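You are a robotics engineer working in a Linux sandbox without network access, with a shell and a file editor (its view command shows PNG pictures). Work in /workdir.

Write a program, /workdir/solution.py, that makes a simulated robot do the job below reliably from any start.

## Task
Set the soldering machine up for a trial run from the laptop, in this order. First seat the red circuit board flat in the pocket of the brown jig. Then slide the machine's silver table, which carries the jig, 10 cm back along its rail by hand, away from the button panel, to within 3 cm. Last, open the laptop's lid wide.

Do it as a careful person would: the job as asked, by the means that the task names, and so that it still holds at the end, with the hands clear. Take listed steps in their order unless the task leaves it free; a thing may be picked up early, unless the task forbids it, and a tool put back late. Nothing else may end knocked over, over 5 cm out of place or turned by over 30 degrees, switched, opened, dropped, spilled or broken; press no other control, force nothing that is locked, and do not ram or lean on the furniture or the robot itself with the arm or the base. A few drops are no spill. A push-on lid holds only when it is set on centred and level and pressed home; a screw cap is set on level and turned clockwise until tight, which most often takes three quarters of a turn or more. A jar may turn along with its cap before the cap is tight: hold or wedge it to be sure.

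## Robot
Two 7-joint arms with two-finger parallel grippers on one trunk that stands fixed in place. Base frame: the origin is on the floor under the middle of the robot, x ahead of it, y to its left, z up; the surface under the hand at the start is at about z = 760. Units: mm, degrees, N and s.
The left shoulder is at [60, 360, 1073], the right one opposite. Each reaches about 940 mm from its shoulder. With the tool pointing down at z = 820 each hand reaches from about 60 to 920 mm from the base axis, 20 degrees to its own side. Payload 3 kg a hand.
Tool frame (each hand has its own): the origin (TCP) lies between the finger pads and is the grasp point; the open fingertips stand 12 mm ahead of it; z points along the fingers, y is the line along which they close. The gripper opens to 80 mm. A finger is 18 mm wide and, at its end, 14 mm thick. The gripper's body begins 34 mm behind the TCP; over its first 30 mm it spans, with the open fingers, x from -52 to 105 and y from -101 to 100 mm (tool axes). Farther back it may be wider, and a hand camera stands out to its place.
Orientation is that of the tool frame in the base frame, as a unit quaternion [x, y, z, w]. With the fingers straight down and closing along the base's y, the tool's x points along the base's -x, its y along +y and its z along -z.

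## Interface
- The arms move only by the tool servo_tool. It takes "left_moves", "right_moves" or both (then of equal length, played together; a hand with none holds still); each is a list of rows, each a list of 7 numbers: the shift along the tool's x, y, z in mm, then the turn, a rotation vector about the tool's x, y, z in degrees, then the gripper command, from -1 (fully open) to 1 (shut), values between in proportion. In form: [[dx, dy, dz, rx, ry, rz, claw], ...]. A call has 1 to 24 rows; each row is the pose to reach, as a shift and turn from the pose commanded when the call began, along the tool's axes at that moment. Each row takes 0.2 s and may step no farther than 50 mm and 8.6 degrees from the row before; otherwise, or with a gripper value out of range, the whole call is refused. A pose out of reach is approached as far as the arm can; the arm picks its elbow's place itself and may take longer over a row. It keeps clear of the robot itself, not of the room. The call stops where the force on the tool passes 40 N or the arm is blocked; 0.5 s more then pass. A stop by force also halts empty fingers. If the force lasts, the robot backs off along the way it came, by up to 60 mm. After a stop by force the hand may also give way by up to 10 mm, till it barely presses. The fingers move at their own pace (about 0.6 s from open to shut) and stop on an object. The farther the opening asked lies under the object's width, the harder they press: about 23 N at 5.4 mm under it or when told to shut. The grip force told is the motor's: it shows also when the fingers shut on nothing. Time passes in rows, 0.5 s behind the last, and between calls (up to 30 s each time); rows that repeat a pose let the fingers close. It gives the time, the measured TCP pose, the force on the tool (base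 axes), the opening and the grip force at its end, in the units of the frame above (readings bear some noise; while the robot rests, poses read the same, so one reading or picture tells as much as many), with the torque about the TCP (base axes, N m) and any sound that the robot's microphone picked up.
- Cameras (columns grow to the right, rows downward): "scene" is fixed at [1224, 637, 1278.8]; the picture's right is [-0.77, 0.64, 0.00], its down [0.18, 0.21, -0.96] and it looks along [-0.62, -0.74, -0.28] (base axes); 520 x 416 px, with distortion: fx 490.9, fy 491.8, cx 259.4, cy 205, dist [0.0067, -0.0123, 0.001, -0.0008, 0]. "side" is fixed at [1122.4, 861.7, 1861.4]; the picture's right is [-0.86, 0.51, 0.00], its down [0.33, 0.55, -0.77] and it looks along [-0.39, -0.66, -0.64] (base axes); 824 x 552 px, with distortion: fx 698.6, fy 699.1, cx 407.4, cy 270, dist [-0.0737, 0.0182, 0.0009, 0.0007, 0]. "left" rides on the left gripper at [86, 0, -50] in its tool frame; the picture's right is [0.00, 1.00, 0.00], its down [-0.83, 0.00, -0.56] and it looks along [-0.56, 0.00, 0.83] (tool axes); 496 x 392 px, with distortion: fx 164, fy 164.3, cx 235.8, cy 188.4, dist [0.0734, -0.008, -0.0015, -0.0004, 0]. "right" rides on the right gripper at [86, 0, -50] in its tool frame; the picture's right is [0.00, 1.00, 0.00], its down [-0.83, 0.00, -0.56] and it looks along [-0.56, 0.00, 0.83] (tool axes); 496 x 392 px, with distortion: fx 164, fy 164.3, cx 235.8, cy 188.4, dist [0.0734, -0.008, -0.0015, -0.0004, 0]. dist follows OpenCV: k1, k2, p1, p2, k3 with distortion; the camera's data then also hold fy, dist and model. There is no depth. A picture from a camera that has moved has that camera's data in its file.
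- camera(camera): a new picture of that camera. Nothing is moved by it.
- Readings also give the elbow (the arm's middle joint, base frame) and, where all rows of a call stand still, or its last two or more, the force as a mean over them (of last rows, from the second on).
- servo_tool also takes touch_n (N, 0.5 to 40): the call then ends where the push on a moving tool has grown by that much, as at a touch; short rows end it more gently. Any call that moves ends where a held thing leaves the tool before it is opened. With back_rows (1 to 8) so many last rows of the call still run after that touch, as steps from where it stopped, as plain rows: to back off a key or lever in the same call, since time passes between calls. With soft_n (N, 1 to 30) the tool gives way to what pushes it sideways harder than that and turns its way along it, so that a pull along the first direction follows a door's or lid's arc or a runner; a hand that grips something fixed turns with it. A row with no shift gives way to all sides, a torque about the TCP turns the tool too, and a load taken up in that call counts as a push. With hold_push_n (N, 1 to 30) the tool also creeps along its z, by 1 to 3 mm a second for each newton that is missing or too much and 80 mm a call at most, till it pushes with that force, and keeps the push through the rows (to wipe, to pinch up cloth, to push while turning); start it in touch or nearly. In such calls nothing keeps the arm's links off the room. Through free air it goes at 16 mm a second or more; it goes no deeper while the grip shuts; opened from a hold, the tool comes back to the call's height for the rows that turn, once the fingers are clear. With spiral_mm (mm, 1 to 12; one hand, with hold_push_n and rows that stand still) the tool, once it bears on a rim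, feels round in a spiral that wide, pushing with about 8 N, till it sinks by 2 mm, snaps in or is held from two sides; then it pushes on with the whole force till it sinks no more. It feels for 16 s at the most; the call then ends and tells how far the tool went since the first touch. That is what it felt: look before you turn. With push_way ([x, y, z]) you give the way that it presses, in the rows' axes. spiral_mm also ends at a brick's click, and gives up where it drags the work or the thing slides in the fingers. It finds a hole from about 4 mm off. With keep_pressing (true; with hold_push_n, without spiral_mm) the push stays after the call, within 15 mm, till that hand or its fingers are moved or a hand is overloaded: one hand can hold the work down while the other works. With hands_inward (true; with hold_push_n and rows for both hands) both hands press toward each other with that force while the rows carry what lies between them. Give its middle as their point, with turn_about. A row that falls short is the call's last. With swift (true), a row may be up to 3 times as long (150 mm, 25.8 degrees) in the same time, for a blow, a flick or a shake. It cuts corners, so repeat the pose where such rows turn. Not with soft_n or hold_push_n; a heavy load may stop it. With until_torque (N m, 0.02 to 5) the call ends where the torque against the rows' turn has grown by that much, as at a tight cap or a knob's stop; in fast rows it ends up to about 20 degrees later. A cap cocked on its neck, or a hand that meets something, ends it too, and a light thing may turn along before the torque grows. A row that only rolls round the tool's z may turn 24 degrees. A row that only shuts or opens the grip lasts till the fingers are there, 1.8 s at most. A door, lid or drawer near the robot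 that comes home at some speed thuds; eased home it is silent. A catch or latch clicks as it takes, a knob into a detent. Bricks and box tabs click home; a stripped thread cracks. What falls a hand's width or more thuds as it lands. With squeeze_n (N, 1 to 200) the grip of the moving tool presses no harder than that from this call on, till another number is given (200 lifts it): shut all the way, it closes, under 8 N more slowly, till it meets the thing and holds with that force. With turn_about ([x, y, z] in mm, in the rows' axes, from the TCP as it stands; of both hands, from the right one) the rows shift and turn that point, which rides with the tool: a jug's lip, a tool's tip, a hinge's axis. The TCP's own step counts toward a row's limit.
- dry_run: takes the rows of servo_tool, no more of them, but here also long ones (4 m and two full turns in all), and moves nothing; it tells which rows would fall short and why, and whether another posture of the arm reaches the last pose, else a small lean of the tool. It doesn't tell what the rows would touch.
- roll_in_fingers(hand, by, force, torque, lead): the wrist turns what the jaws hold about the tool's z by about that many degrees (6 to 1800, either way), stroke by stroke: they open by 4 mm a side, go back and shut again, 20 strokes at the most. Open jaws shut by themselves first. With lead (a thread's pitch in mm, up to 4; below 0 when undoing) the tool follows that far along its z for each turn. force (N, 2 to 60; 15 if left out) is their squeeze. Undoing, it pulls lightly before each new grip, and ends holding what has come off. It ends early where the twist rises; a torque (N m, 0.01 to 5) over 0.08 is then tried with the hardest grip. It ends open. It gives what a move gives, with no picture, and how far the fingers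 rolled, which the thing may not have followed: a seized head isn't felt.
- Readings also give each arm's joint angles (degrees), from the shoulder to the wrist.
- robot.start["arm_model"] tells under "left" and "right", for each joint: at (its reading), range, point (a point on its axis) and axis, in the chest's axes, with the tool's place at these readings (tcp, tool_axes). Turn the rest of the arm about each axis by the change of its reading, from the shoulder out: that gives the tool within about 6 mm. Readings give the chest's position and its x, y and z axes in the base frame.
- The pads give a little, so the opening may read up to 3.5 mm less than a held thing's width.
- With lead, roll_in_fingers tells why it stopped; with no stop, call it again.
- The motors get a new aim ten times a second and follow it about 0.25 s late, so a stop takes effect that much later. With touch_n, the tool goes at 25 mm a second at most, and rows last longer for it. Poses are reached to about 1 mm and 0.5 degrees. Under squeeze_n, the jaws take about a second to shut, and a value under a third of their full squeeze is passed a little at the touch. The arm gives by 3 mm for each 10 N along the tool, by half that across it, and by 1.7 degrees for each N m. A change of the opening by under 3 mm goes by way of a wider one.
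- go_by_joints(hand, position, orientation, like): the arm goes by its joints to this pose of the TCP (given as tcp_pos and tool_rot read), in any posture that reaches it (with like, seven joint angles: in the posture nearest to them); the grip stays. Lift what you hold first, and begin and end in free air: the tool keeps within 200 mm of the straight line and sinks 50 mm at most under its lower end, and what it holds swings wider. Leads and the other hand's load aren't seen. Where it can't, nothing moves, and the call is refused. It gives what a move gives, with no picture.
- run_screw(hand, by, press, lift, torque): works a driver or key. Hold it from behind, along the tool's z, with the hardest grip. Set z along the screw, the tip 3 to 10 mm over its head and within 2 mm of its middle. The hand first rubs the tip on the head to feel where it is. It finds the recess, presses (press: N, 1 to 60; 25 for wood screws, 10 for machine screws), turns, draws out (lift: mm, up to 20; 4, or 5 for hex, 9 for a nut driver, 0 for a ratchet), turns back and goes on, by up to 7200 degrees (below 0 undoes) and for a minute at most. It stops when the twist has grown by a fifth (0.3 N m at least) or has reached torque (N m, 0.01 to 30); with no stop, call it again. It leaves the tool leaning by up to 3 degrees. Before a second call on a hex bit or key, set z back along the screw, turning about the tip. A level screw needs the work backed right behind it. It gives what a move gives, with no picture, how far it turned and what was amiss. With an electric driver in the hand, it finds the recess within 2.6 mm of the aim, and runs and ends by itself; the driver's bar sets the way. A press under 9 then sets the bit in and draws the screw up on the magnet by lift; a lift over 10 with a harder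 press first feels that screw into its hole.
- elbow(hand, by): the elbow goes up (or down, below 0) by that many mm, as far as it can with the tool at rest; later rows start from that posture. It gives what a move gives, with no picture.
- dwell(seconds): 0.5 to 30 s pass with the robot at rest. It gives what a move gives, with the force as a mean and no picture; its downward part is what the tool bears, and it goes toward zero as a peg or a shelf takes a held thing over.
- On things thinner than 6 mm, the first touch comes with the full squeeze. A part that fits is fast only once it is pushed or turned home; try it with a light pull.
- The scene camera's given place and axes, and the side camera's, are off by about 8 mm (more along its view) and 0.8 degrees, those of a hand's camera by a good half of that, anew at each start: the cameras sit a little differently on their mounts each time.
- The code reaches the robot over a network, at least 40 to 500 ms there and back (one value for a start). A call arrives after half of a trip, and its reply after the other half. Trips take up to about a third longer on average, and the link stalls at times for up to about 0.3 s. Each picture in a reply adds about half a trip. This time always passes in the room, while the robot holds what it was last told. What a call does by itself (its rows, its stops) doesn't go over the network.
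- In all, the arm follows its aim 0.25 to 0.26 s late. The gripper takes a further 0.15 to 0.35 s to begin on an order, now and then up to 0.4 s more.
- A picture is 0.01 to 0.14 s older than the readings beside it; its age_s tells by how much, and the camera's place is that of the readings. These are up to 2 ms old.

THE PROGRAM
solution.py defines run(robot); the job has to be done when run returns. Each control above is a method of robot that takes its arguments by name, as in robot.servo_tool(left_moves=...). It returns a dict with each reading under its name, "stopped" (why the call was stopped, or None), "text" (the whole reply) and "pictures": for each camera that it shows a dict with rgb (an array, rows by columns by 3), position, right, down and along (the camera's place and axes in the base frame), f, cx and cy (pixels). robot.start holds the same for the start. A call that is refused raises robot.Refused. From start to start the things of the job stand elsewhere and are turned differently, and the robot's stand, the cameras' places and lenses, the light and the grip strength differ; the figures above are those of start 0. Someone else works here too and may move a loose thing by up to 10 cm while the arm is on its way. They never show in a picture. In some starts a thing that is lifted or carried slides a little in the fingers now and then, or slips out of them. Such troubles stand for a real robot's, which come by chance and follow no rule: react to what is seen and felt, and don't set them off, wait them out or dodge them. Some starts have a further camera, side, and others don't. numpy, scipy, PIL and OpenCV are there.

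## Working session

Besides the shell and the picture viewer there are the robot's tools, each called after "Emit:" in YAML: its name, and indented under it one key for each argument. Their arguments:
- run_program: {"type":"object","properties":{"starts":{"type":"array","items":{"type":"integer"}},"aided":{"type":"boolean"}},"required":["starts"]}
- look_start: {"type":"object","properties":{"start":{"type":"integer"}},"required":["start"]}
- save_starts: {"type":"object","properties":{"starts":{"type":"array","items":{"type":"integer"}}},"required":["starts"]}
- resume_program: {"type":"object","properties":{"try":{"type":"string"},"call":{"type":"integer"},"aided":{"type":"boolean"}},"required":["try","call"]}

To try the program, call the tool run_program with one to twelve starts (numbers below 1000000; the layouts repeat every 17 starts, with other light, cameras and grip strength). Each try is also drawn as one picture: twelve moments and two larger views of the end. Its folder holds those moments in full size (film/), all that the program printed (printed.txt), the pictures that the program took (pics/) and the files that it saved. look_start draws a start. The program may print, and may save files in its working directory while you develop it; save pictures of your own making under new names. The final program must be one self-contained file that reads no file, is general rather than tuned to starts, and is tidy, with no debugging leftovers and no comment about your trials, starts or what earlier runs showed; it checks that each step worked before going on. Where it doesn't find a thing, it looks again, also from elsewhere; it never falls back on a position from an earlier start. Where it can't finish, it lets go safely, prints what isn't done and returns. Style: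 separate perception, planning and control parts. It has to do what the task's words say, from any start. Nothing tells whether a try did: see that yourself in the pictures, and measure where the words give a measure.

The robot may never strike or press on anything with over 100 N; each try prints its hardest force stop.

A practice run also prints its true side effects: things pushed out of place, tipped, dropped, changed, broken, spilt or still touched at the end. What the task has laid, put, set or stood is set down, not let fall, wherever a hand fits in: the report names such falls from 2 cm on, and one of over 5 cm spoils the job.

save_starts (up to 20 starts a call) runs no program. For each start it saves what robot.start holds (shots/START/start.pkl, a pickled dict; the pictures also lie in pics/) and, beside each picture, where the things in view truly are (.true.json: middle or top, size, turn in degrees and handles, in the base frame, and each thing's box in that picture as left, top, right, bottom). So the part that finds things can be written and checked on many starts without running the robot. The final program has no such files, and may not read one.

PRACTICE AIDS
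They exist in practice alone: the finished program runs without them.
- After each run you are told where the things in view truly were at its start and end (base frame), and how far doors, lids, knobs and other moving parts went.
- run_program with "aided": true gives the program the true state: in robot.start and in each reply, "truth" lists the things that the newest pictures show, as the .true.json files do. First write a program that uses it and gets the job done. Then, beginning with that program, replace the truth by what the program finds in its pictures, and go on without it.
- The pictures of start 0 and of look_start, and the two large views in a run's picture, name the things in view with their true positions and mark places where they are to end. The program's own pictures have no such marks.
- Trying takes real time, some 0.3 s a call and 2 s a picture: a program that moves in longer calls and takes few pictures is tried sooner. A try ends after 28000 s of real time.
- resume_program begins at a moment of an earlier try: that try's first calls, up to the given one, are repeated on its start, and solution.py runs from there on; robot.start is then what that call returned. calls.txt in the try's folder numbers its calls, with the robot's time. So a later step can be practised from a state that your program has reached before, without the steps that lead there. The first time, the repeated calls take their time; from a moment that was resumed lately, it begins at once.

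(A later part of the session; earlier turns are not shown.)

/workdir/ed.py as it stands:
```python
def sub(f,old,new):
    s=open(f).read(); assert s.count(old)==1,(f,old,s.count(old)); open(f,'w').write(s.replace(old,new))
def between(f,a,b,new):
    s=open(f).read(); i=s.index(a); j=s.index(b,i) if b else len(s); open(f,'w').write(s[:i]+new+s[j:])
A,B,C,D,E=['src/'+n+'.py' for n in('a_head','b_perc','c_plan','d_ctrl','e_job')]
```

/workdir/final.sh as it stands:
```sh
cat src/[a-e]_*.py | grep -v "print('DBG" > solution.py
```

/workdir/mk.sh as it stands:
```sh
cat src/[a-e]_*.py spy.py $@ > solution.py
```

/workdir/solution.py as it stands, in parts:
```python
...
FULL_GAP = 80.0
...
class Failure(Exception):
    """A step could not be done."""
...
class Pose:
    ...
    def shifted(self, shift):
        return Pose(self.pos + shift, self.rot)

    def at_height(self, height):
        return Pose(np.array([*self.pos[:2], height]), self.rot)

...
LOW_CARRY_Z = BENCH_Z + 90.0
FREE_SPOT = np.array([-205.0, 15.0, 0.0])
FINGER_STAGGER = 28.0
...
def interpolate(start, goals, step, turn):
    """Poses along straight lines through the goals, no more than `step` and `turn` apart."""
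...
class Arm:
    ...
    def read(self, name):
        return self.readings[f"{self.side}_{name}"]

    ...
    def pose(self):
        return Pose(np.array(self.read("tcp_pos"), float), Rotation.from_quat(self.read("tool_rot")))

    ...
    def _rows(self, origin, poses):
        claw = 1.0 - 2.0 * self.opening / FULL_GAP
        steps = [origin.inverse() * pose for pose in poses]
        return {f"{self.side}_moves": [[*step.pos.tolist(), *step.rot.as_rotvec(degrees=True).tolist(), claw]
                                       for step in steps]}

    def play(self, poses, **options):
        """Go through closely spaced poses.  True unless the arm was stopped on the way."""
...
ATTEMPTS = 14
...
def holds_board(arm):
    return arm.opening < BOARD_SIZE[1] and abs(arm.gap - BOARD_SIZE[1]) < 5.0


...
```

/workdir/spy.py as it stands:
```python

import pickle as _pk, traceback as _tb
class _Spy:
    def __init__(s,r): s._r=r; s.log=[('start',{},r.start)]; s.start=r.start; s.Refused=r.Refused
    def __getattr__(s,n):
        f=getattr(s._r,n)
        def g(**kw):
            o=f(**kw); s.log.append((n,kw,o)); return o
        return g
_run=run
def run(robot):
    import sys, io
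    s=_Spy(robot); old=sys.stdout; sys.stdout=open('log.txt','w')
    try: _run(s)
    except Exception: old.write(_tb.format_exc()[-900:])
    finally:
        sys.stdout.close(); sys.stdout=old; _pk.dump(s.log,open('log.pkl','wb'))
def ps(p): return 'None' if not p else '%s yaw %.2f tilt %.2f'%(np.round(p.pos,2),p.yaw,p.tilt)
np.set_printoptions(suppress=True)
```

View /workdir/v/a.png

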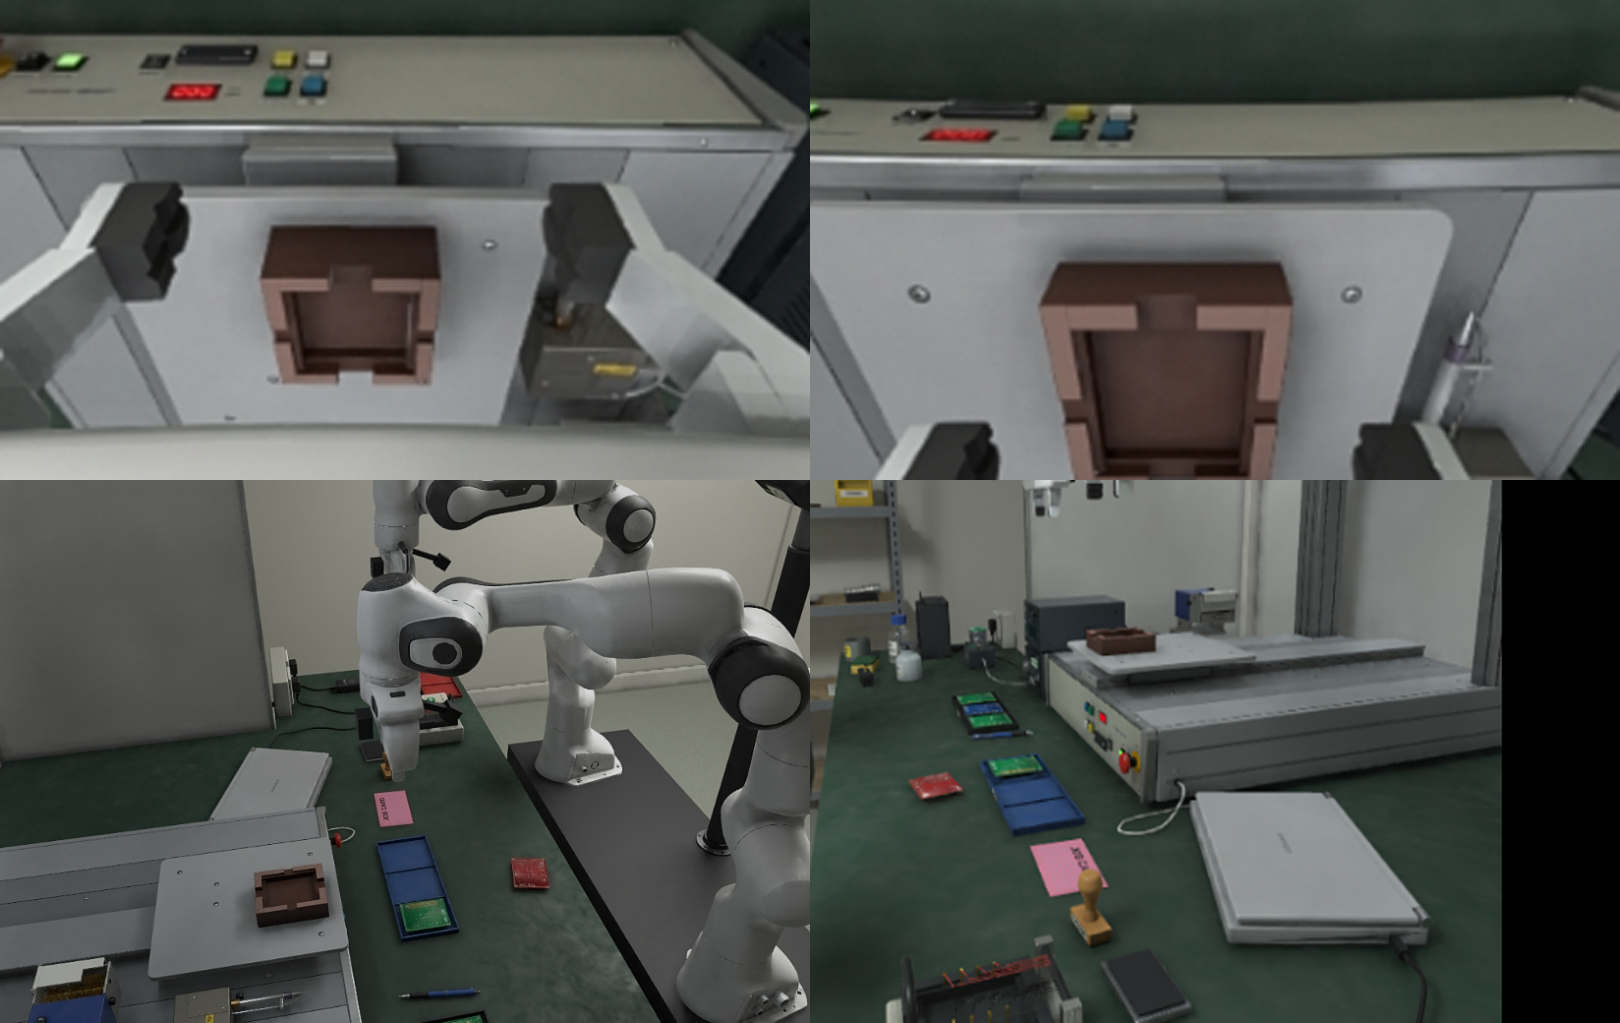

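```bash
cd /workdir && python - <<'EOF'
from ed import *
sub(C,"FREE_SPOT = np.array([-205.0, 15.0, 0.0])","FREE_SPOT = np.array([-205.0, 0.0, 0.0])")
EOF
cat > stress5.py <<'EOF'

# ---- dev only: let the board go at a random row of the route's last stretch before the edge
import random as _rnd
_carry=carry; _drops=[]; ATTEMPTS=24; _N=5
def _tb_(arm):
    o=arm.robot.camera(camera='scene'); T=o.get('truth',[])+arm.robot.camera(camera=arm.side).get('truth',[])
    b=[(t['centre'],t['yaw'],t['tilt']) for t in T if t['name']=='circuit board' and t['size'][2]==12][:1]
    return b+[(t['name'],t['centre'],t['yaw'],t['tilt']) for t in T if t['name'] in('pen','blue board tray')][:2]
def carry(arm,*goals,step=40.0):
    if len(goals)==4 and len(_drops)<_N and holds_board(arm) and arm.side=='left':
        R=_rnd.Random(int(arm.eye.gains[0]*1e7)+len(_drops))
        poses=interpolate(arm.pose,goals,step,8.0)+[goals[-1]]
        ok=[i for i,p in enumerate(poses) if 520<p.pos[0]<600 and i>0 and p.pos[2]<1000]
        k=R.choice(ok); _drops.append(k); poses=poses[:k+3]
        if len(poses)>24: arm.play(poses[:-20]); k-=len(poses)-20; poses=poses[-20:]
        rows=arm._rows(arm.pose,poses)
        for r in rows['left_moves'][max(k-1,0):]: r[6]=-1.0
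        arm.readings.update(arm.robot.servo_tool(**rows)); arm.opening=FULL_GAP
        arm.readings.update(arm.robot.dwell(seconds=1.0))
        print('DBG DROP',poses[k].pos.round(),_tb_(arm))
        raise BoardLost
    _carry(arm,*goals,step=step)
def slide_table(arm,jig): raise Failure('stress end')
EOF
python - <<'EOF'
s=open('/workdir/stress5.py').read()
s=s.replace("if len(goals)==4 and len(_drops)<_N and holds_board(arm) and arm.side=='left':\n",
"""if len(goals)>1 and goals[-1].pos[0]>700 and len(_drops)<_N and holds_board(arm) and arm.side=='left':
        if len(goals)==2:
            front=goals[-1].shifted(FREE_SPOT); goals=[arm.pose.at_height(LOW_CARRY_Z),front.at_height(LOW_CARRY_Z),front,goals[-1]]
""").replace("520<p.pos[0]<600","500<p.pos[0]<610")
open('/workdir/stress5.py','w').write(s)
EOF
sh mk.sh stress5.py && python -c "import ast;ast.parse(open('solution.py').read())"
```

```text
(no output)
```

Emit:
run_program:
  starts: [136,138,140,133]
  aided: true

```text
start 136: the program ran to its end; ended at 244 s after 179 calls; force stops 0; side effects: none; picture: runs/021_start136/film.png
truly, at the start (base frame, mm): circuit board middle [265.0, 26.0, 766.0], turned 71.0 degrees; jig pocket top [780.0, 270.0, 960.0], turned -90.0 degrees; sliding table middle [853.0, 250.0, 929.0], slid to -0.0 (shut 0.0, open 380.0); laptop lid middle [802.0, -265.0, 791.0], turned to -0.0 degrees (shut 0.0, open 135.0); board jig middle [780.0, 270.0, 956.0], turned -90.0 degrees; blue in button middle [694.0, 237.0, 844.0], slid to -0.0 (shut 0.0, open 3.0); green cycle button middle [694.0, 212.0, 844.0], slid to -0.0 (shut 0.0, open 3.0); white out button middle [694.0, 237.0, 812.0], slid to -0.0 (shut 0.0, open 3.0); yellow reset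 button middle [694.0, 211.0, 812.0], slid to -0.0 (shut 0.0, open 3.0); soldering station switch middle [689.0, 613.0, 964.0], turned to -12.0 degrees (shut -12.0, open 12.0)
truly, at the end (base frame, mm): circuit board middle [780.0, 270.0, 966.0], turned 90.0 degrees; jig pocket top [780.0, 270.0, 960.0], turned -90.0 degrees; sliding table middle [853.0, 250.0, 929.0], slid to 0.0 (shut 0.0, open 380.0); laptop lid middle [802.0, -265.0, 791.0], turned to -0.0 degrees (shut 0.0, open 135.0); board jig middle [780.0, 270.0, 956.0], turned -90.0 degrees; blue in button middle [694.0, 237.0, 844.0], slid to -0.0 (shut 0.0, open 3.0); green cycle button middle [694.0, 212.0, 844.0], slid to -0.0 (shut 0.0, open 3.0); white out button middle [694.0, 237.0, 812.0], slid to -0.0 (shut 0.0, open 3.0); soldering iron middle [874.0, 479.0, 905.0], turned -90.0 degrees; yellow reset button middle [694.0, 211.0, 812.0], slid to -0.0 (shut 0.0, open 3.0); splash guard middle [1093.0, 414.0, 1013.0], turned to -0.0 degrees (shut 0.0, open 105.0); right brass roller brush middle [1084.0, 424.0, 993.0], turned to 0.0 degrees (shut 0.0, open 360.0); left brass roller brush middle [1084.0, 448.0, 993.0], turned to 0.0 degrees (shut 0.0, open 360.0); dross tray middle [1084.0, 429.0, 962.0], turned -90.0 degrees; table power switch middle [695.0, 27.0, 816.0], turned to 12.0 degrees (shut -12.0, open 12.0); red emergency stop middle [681.0, -2.0, 822.0], slid to 0.0 (shut 0.0, open 6.0)
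truly, parts that move: sliding table slides from 0 (shut) to 380 (open) mm: -0 at the start, -0 to -0 on the way, 0 at the end; laptop lid turns from 0 (shut) to 135 (open) degrees: -0 at the start, -0 to -0 on the way, -0 at the end; blue in button slides from 0 (shut) to 3 (open) mm: -0 at the start, -0 to -0 on the way, -0 at the end; green cycle button slides from 0 (shut) to 3 (open) mm: -0 at the start, -0 to -0 on the way, -0 at the end; white out button slides from 0 (shut) to 3 (open) mm: -0 at the start, -0 to -0 on the way, -0 at the end; yellow reset button slides from 0 (shut) to 3 (open) mm: -0 at the start, -0 to -0 on the way, -0 at the end; soldering station switch turns from -12 (shut) to 12 (open) degrees: -12 at the start, -12 to -12 on the way, -12 at the end; tester lid turns from 0 (shut) to 105 (open) degrees: -0 at the start, -0 to -0 on the way, -0 at the end

start 138: the program ran to its end; ended at 352 s after 270 calls; force stops 0; side effects: board was dropped, not set down; picture: runs/021_start138/film.png
truly, at the start (base frame, mm): circuit board middle [294.0, 24.0, 766.0], turned 165.0 degrees; jig pocket top [780.0, 170.0, 960.0], turned -90.0 degrees; sliding table middle [853.0, 150.0, 929.0], slid to -0.0 (shut 0.0, open 380.0); laptop lid middle [802.0, -365.0, 791.0], turned to -0.0 degrees (shut 0.0, open 135.0); board jig middle [780.0, 170.0, 956.0], turned -90.0 degrees; blue in button middle [694.0, 137.0, 844.0], slid to -0.0 (shut 0.0, open 3.0); green cycle button middle [694.0, 112.0, 844.0], slid to -0.0 (shut 0.0, open 3.0); soldering station switch middle [689.0, 513.0, 964.0], turned to -12.0 degrees (shut -12.0, open 12.0)
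truly, at the end (base frame, mm): circuit board middle [779.0, 170.0, 966.0], turned 90.0 degrees; jig pocket top [780.0, 170.0, 960.0], turned -90.0 degrees; sliding table middle [853.0, 150.0, 929.0], slid to 0.0 (shut 0.0, open 380.0); laptop lid middle [802.0, -365.0, 791.0], turned to -0.0 degrees (shut 0.0, open 135.0); board jig middle [780.0, 170.0, 956.0], turned -90.0 degrees; blue in button middle [694.0, 137.0, 844.0], slid to -0.0 (shut 0.0, open 3.0); green cycle button middle [694.0, 112.0, 844.0], slid to -0.0 (shut 0.0, open 3.0); white out button middle [694.0, 137.0, 812.0], slid to -0.0 (shut 0.0, open 3.0); yellow reset button middle [694.0, 111.0, 812.0], slid to -0.0 (shut 0.0, open 3.0); soldering iron middle [874.0, 379.0, 905.0], turned -90.0 degrees; splash guard middle [1093.0, 314.0, 1013.0], turned to -0.0 degrees (shut 0.0, open 105.0); left brass roller brush middle [1084.0, 348.0, 993.0], turned to 0.0 degrees (shut 0.0, open 360.0); dross tray middle [1084.0, 329.0, 962.0], turned -90.0 degrees; table power switch middle [695.0, -73.0, 816.0], turned to 12.0 degrees (shut -12.0, open 12.0); soldering station switch middle [689.0, 513.0, 964.0], turned to -12.0 degrees (shut -12.0, open 12.0); red emergency stop middle [681.0, -102.0, 822.0], slid to 0.0 (shut 0.0, open 6.0)
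truly, parts that move: sliding table slides from 0 (shut) to 380 (open) mm: -0 at the start, -0 to -0 on the way, 0 at the end; laptop lid turns from 0 (shut) to 135 (open) degrees: -0 at the start, -0 to -0 on the way, -0 at the end; blue in button slides from 0 (shut) to 3 (open) mm: -0 at the start, -0 to -0 on the way, -0 at the end; green cycle button slides from 0 (shut) to 3 (open) mm: -0 at the start, -0 to -0 on the way, -0 at the end; soldering station switch turns from -12 (shut) to 12 (open) degrees: -12 at the start, -12 to -12 on the way, -12 at the end; tester lid turns from 0 (shut) to 105 (open) degrees: -0 at the start, -0 to -0 on the way, -0 at the end; plus key slides from 0 (shut) to 2 (open) mm: -0 at the start, -0 to -0 on the way, -0 at the end; white out button slides from 0 (shut) to 3 (open) mm: -0 at the start, -0 to -0 on the way, -0 at the end

start 140: the program ran to its end; ended at 480 s after 369 calls; force stops 0; side effects: none; picture: runs/021_start140/film.png
truly, at the start (base frame, mm): circuit board middle [420.0, -52.0, 766.0], turned 176.0 degrees; jig pocket top [780.0, 320.0, 960.0], turned -90.0 degrees; sliding table middle [854.0, 300.0, 929.0], slid to -0.0 (shut 0.0, open 380.0); laptop lid middle [802.0, -215.0, 791.0], turned to -0.0 degrees (shut 0.0, open 135.0); rubber stamp middle [515.0, -250.0, 794.0], turned -85.0 degrees; board jig middle [780.0, 320.0, 956.0], turned -90.0 degrees; tester lid middle [360.0, -410.0, 843.0], turned to -0.0 degrees (shut 0.0, open 105.0)
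truly, at the end (base frame, mm): circuit board middle [783.0, 320.0, 966.0], turned 90.0 degrees; jig pocket top [782.0, 320.0, 960.0], turned -90.0 degrees; sliding table middle [854.0, 300.0, 929.0], slid to 0.0 (shut 0.0, open 380.0); laptop lid middle [802.0, -215.0, 791.0], turned to -0.0 degrees (shut 0.0, open 135.0); board jig middle [782.0, 320.0, 956.0], turned -90.0 degrees; blue in button middle [695.0, 287.0, 844.0], slid to -0.0 (shut 0.0, open 3.0); green cycle button middle [695.0, 262.0, 844.0], slid to -0.0 (shut 0.0, open 3.0); soldering iron middle [874.0, 529.0, 905.0], turned -90.0 degrees; yellow reset button middle [695.0, 261.0, 812.0], slid to -0.0 (shut 0.0, open 3.0); dross tray middle [1084.0, 478.0, 962.0], turned -90.0 degrees; red emergency stop middle [681.0, 48.0, 822.0], slid to 0.0 (shut 0.0, open 6.0); pen middle [550.0, 420.0, 765.0], turned -8.0 degrees; circuit board middle [535.0, 228.0, 769.0], turned -91.0 degrees; soldering station middle [817.0, 712.0, 929.0], turned -90.0 degrees; tester lid middle [360.0, -410.0, 843.0], turned to -0.0 degrees (shut 0.0, open 105.0); circuit board middle [540.0, 504.0, 769.0], turned -90.0 degrees
truly, parts that move: sliding table slides from 0 (shut) to 380 (open) mm: -0 at the start, -0 to -0 on the way, 0 at the end; laptop lid turns from 0 (shut) to 135 (open) degrees: -0 at the start, -0 to -0 on the way, -0 at the end; tester lid turns from 0 (shut) to 105 (open) degrees: -0 at the start, -0 to -0 on the way, -0 at the end; test button slides from 0 (shut) to 3 (open) mm: -0 at the start, -0 to -0 on the way, -0 at the end; green cycle button slides from 0 (shut) to 3 (open) mm: -0 at the start, -0 to -0 on the way, -0 at the end; blue in button slides from 0 (shut) to 3 (open)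 mm: -0 at the start, -0 to -0 on the way, -0 at the end; yellow reset button slides from 0 (shut) to 3 (open) mm: -0 at the start, -0 to -0 on the way, -0 at the end; white out button slides from 0 (shut) to 3 (open) mm: -0 at the start, -0 to -0 on the way, -0 at the end

start 133: the program ran to its end; ended at 234 s after 175 calls; force stops 0; side effects: none; picture: runs/021_start133/film.png
truly, at the start (base frame, mm): circuit board middle [333.0, -163.0, 766.0], turned -78.0 degrees; jig pocket top [780.0, 170.0, 960.0], turned -90.0 degrees; sliding table middle [853.0, 150.0, 929.0], slid to -0.0 (shut 0.0, open 380.0); laptop lid middle [802.0, -365.0, 791.0], turned to -0.0 degrees (shut 0.0, open 135.0); board jig middle [780.0, 170.0, 956.0], turned -90.0 degrees; blue in button middle [694.0, 137.0, 844.0], slid to -0.0 (shut 0.0, open 3.0); green cycle button middle [694.0, 112.0, 844.0], slid to -0.0 (shut 0.0, open 3.0); white out button middle [694.0, 137.0, 812.0], slid to -0.0 (shut 0.0, open 3.0); yellow reset button middle [694.0, 111.0, 812.0], slid to -0.0 (shut 0.0, open 3.0); rubber stamp middle [515.0, -400.0, 794.0], turned -85.0 degrees; soldering station switch middle [689.0, 513.0, 964.0], turned to -12.0 degrees (shut -12.0, open 12.0); soldering iron middle [874.0, 379.0, 905.0], turned -90.0 degrees; job card middle [530.0, -260.0, 761.0], turned -93.0 degrees; tester lid middle [361.0, -560.0, 843.0], turned to -0.0 degrees (shut 0.0, open 105.0)
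truly, at the end (base frame, mm): circuit board middle [783.0, 170.0, 966.0], turned -90.0 degrees; jig pocket top [782.0, 170.0, 960.0], turned -90.0 degrees; sliding table middle [853.0, 150.0, 929.0], slid to 0.0 (shut 0.0, open 380.0); laptop lid middle [802.0, -365.0, 791.0], turned to -0.0 degrees (shut 0.0, open 135.0); board jig middle [782.0, 170.0, 956.0], turned -90.0 degrees; blue in button middle [694.0, 137.0, 844.0], slid to -0.0 (shut 0.0, open 3.0); green cycle button middle [694.0, 112.0, 844.0], slid to -0.0 (shut 0.0, open 3.0); white out button middle [694.0, 137.0, 812.0], slid to -0.0 (shut 0.0, open 3.0); soldering iron middle [874.0, 379.0, 905.0], turned -90.0 degrees; yellow reset button middle [694.0, 111.0, 812.0], slid to -0.0 (shut 0.0, open 3.0); splash guard middle [1093.0, 314.0, 1013.0], turned to -0.0 degrees (shut 0.0, open 105.0); dross tray middle [1084.0, 329.0, 962.0], turned -90.0 degrees; table power switch middle [695.0, -73.0, 816.0], turned to 12.0 degrees (shut -12.0, open 12.0); red emergency stop middle [681.0, -102.0, 822.0], slid to 0.0 (shut 0.0, open 6.0); circuit board middle [534.0, 96.0, 769.0], turned -91.0 degrees; pen middle [550.0, 270.0, 765.0], turned -8.0 degrees
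truly, parts that move: sliding table slides from 0 (shut) to 380 (open) mm: -0 at the start, -0 to -0 on the way, 0 at the end; laptop lid turns from 0 (shut) to 135 (open) degrees: -0 at the start, -0 to -0 on the way, -0 at the end; blue in button slides from 0 (shut) to 3 (open) mm: -0 at the start, -0 to -0 on the way, -0 at the end; green cycle button slides from 0 (shut) to 3 (open) mm: -0 at the start, -0 to -0 on the way, -0 at the end; white out button slides from 0 (shut) to 3 (open) mm: -0 at the start, -0 to -0 on the way, -0 at the end; yellow reset button slides from 0 (shut) to 3 (open) mm: -0 at the start, -0 to -0 on the way, -0 at the end; soldering station switch turns from -12 (shut) to 12 (open) degrees: -12 at the start, -12 to -12 on the way, -12 at the end; tester lid turns from 0 (shut) to 105 (open) degrees: -0 at the start, -0 to -0 on the way, -0 at the end
```

```bash
cd /workdir && for s in 136 138 140 133; do echo == $s; grep -E "DROP|down|free|hand" runs/021_start$s/log.txt | sed -E "s/\('(pen|blue board tray)', /(/g; s/\.0//g" | awk '/DROP/{printf "\n%s ", substr($0,10,150)} /down/{printf "d"} /free/{printf "F"} /hand/{printf "H"}'; echo; done
```

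```text
== 136
d
[543. 244. 850.] [([531, 259, 779], 53, 13), ([550, 370, 765], -8, 0), ([535, 122, 766], -90, 0)] d
[575. 269. 850.] [([573, 262, 774], 87, 15), ([550, 370, 765], -8, 0), ([535, 122, 766], -90, 0)] d
[573. 269. 949.] [([588, 260, 774], 108, 15), ([550, 370, 765], -8, 0), ([535, 122, 766], -90, 0)] dd
[574. 270. 850.] [([578, 262, 774], 100, 15), ([550, 370, 765], -8, 0), ([535, 122, 766], -90, 0)] d
[573. 269. 916.] [([571, 284, 773], 107, 13), ([550, 370, 765], -8, 0), ([535, 122, 766], -90, 0)] dH
== 138
d
[549. 156. 850.] [([294, 22, 766], 165, 0), ([535, 1, 766], -90, 0), ([550, 270, 765], -8, 0)] d
[577. 170. 915.] [([344, 50, 766], 150, 0), ([535, 1, 766], -90, 0), ([550, 270, 765], -8, 0)] d
[576. 171. 980.] [([576, 171, 768], 90, 3), ([550, 270, 765], -8, 0), ([535, 1, 766], -90, 0)] dddddd
[606. 169. 882.] [([574, 171, 768], 90, 3), ([550, 270, 765], -8, 0), ([535, 1, 766], -90, 0)] dddddd
[604. 170. 948.] [([575, 162, 773], 96, 13), ([550, 270, 765], -8, 0), ([535, 1, 766], -90, 0)] dddddddH
== 140
d
[576. 320. 915.] [([580, 319, 766], 89, 0), ([550, 420, 765], -8, 0), ([535, 136, 766], -90, 0)] dddddd
[606. 320. 883.] [([574, 322, 766], 90, 0), ([550, 420, 765], -8, 0), ([535, 136, 766], -90, 0)] dddddd
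[607. 320. 915.] [([574, 323, 766], 90, 0), ([550, 420, 765], -8, 0), ([535, 136, 766], -90, 0)] dddddddd
[595. 320. 883.] [([573, 321, 766], 90, 0), ([550, 420, 765], -8, 0), ([535, 136, 766], -90, 0)] dddddd
[607. 320. 948.] [([575, 322, 766], 90, 0), ([550, 420, 765], -8, 0), ([535, 136, 766], -90, 0)] dddddddH
== 133
d
[575. 168. 850.] [([560, 165, 773], -90, 13), ([550, 270, 765], -8, 0), ([535, 7, 766], -90, 0)] d
[576. 169. 850.] [([572, 163, 773], -90, 13), ([550, 270, 765], -8, 0), ([535, 8, 766], -90, 0)] d
[572. 166. 850.] [([575, 160, 773], -91, 14), ([550, 270, 765], -8, 0), ([535, 8, 766], -90, 0)] d
[575. 168. 916.] [([588, 161, 773], -87, 14), ([550, 270, 765], -8, 0), ([535, 8, 766], -90, 0)] d
[573. 170. 883.] [([576, 166, 773], -90, 13), ([550, 270, 765], -8, 0), ([535, 8, 766], -90, 0)] dH
```

```bash
cd /workdir && sed -i 's/FREE_SPOT/FRONT_SPOT/g' src/c_plan.py stress5.py && sh final.sh && cp solution.py final_v2.py && python -c "import ast;ast.parse(open('solution.py').read())" && grep -n "DBG\| ps(\|FREE_SPOT" solution.py; awk 'length>120' solution.py; diff final_v1.py final_v2.py
```

```text
478c478
< FREE_SPOT = np.array([-205.0, 15.0, 0.0])
---
> FRONT_SPOT = np.array([-205.0, 0.0, 0.0])
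584,585c584,585
<     front = over_jig.shifted(jig.rot.apply(FREE_SPOT))
<     if jig.inverse().at(tool.pos)[0] > FREE_SPOT[0]:
---
>     front = over_jig.shifted(jig.rot.apply(FRONT_SPOT))
>     if jig.inverse().at(tool.pos)[0] > FRONT_SPOT[0]:
592c592
<     way = (machine.at(FREE_SPOT) - board.pos) * (1, 1, 0)
---
>     way = (machine.at(FRONT_SPOT) - board.pos) * (1, 1, 0)
```

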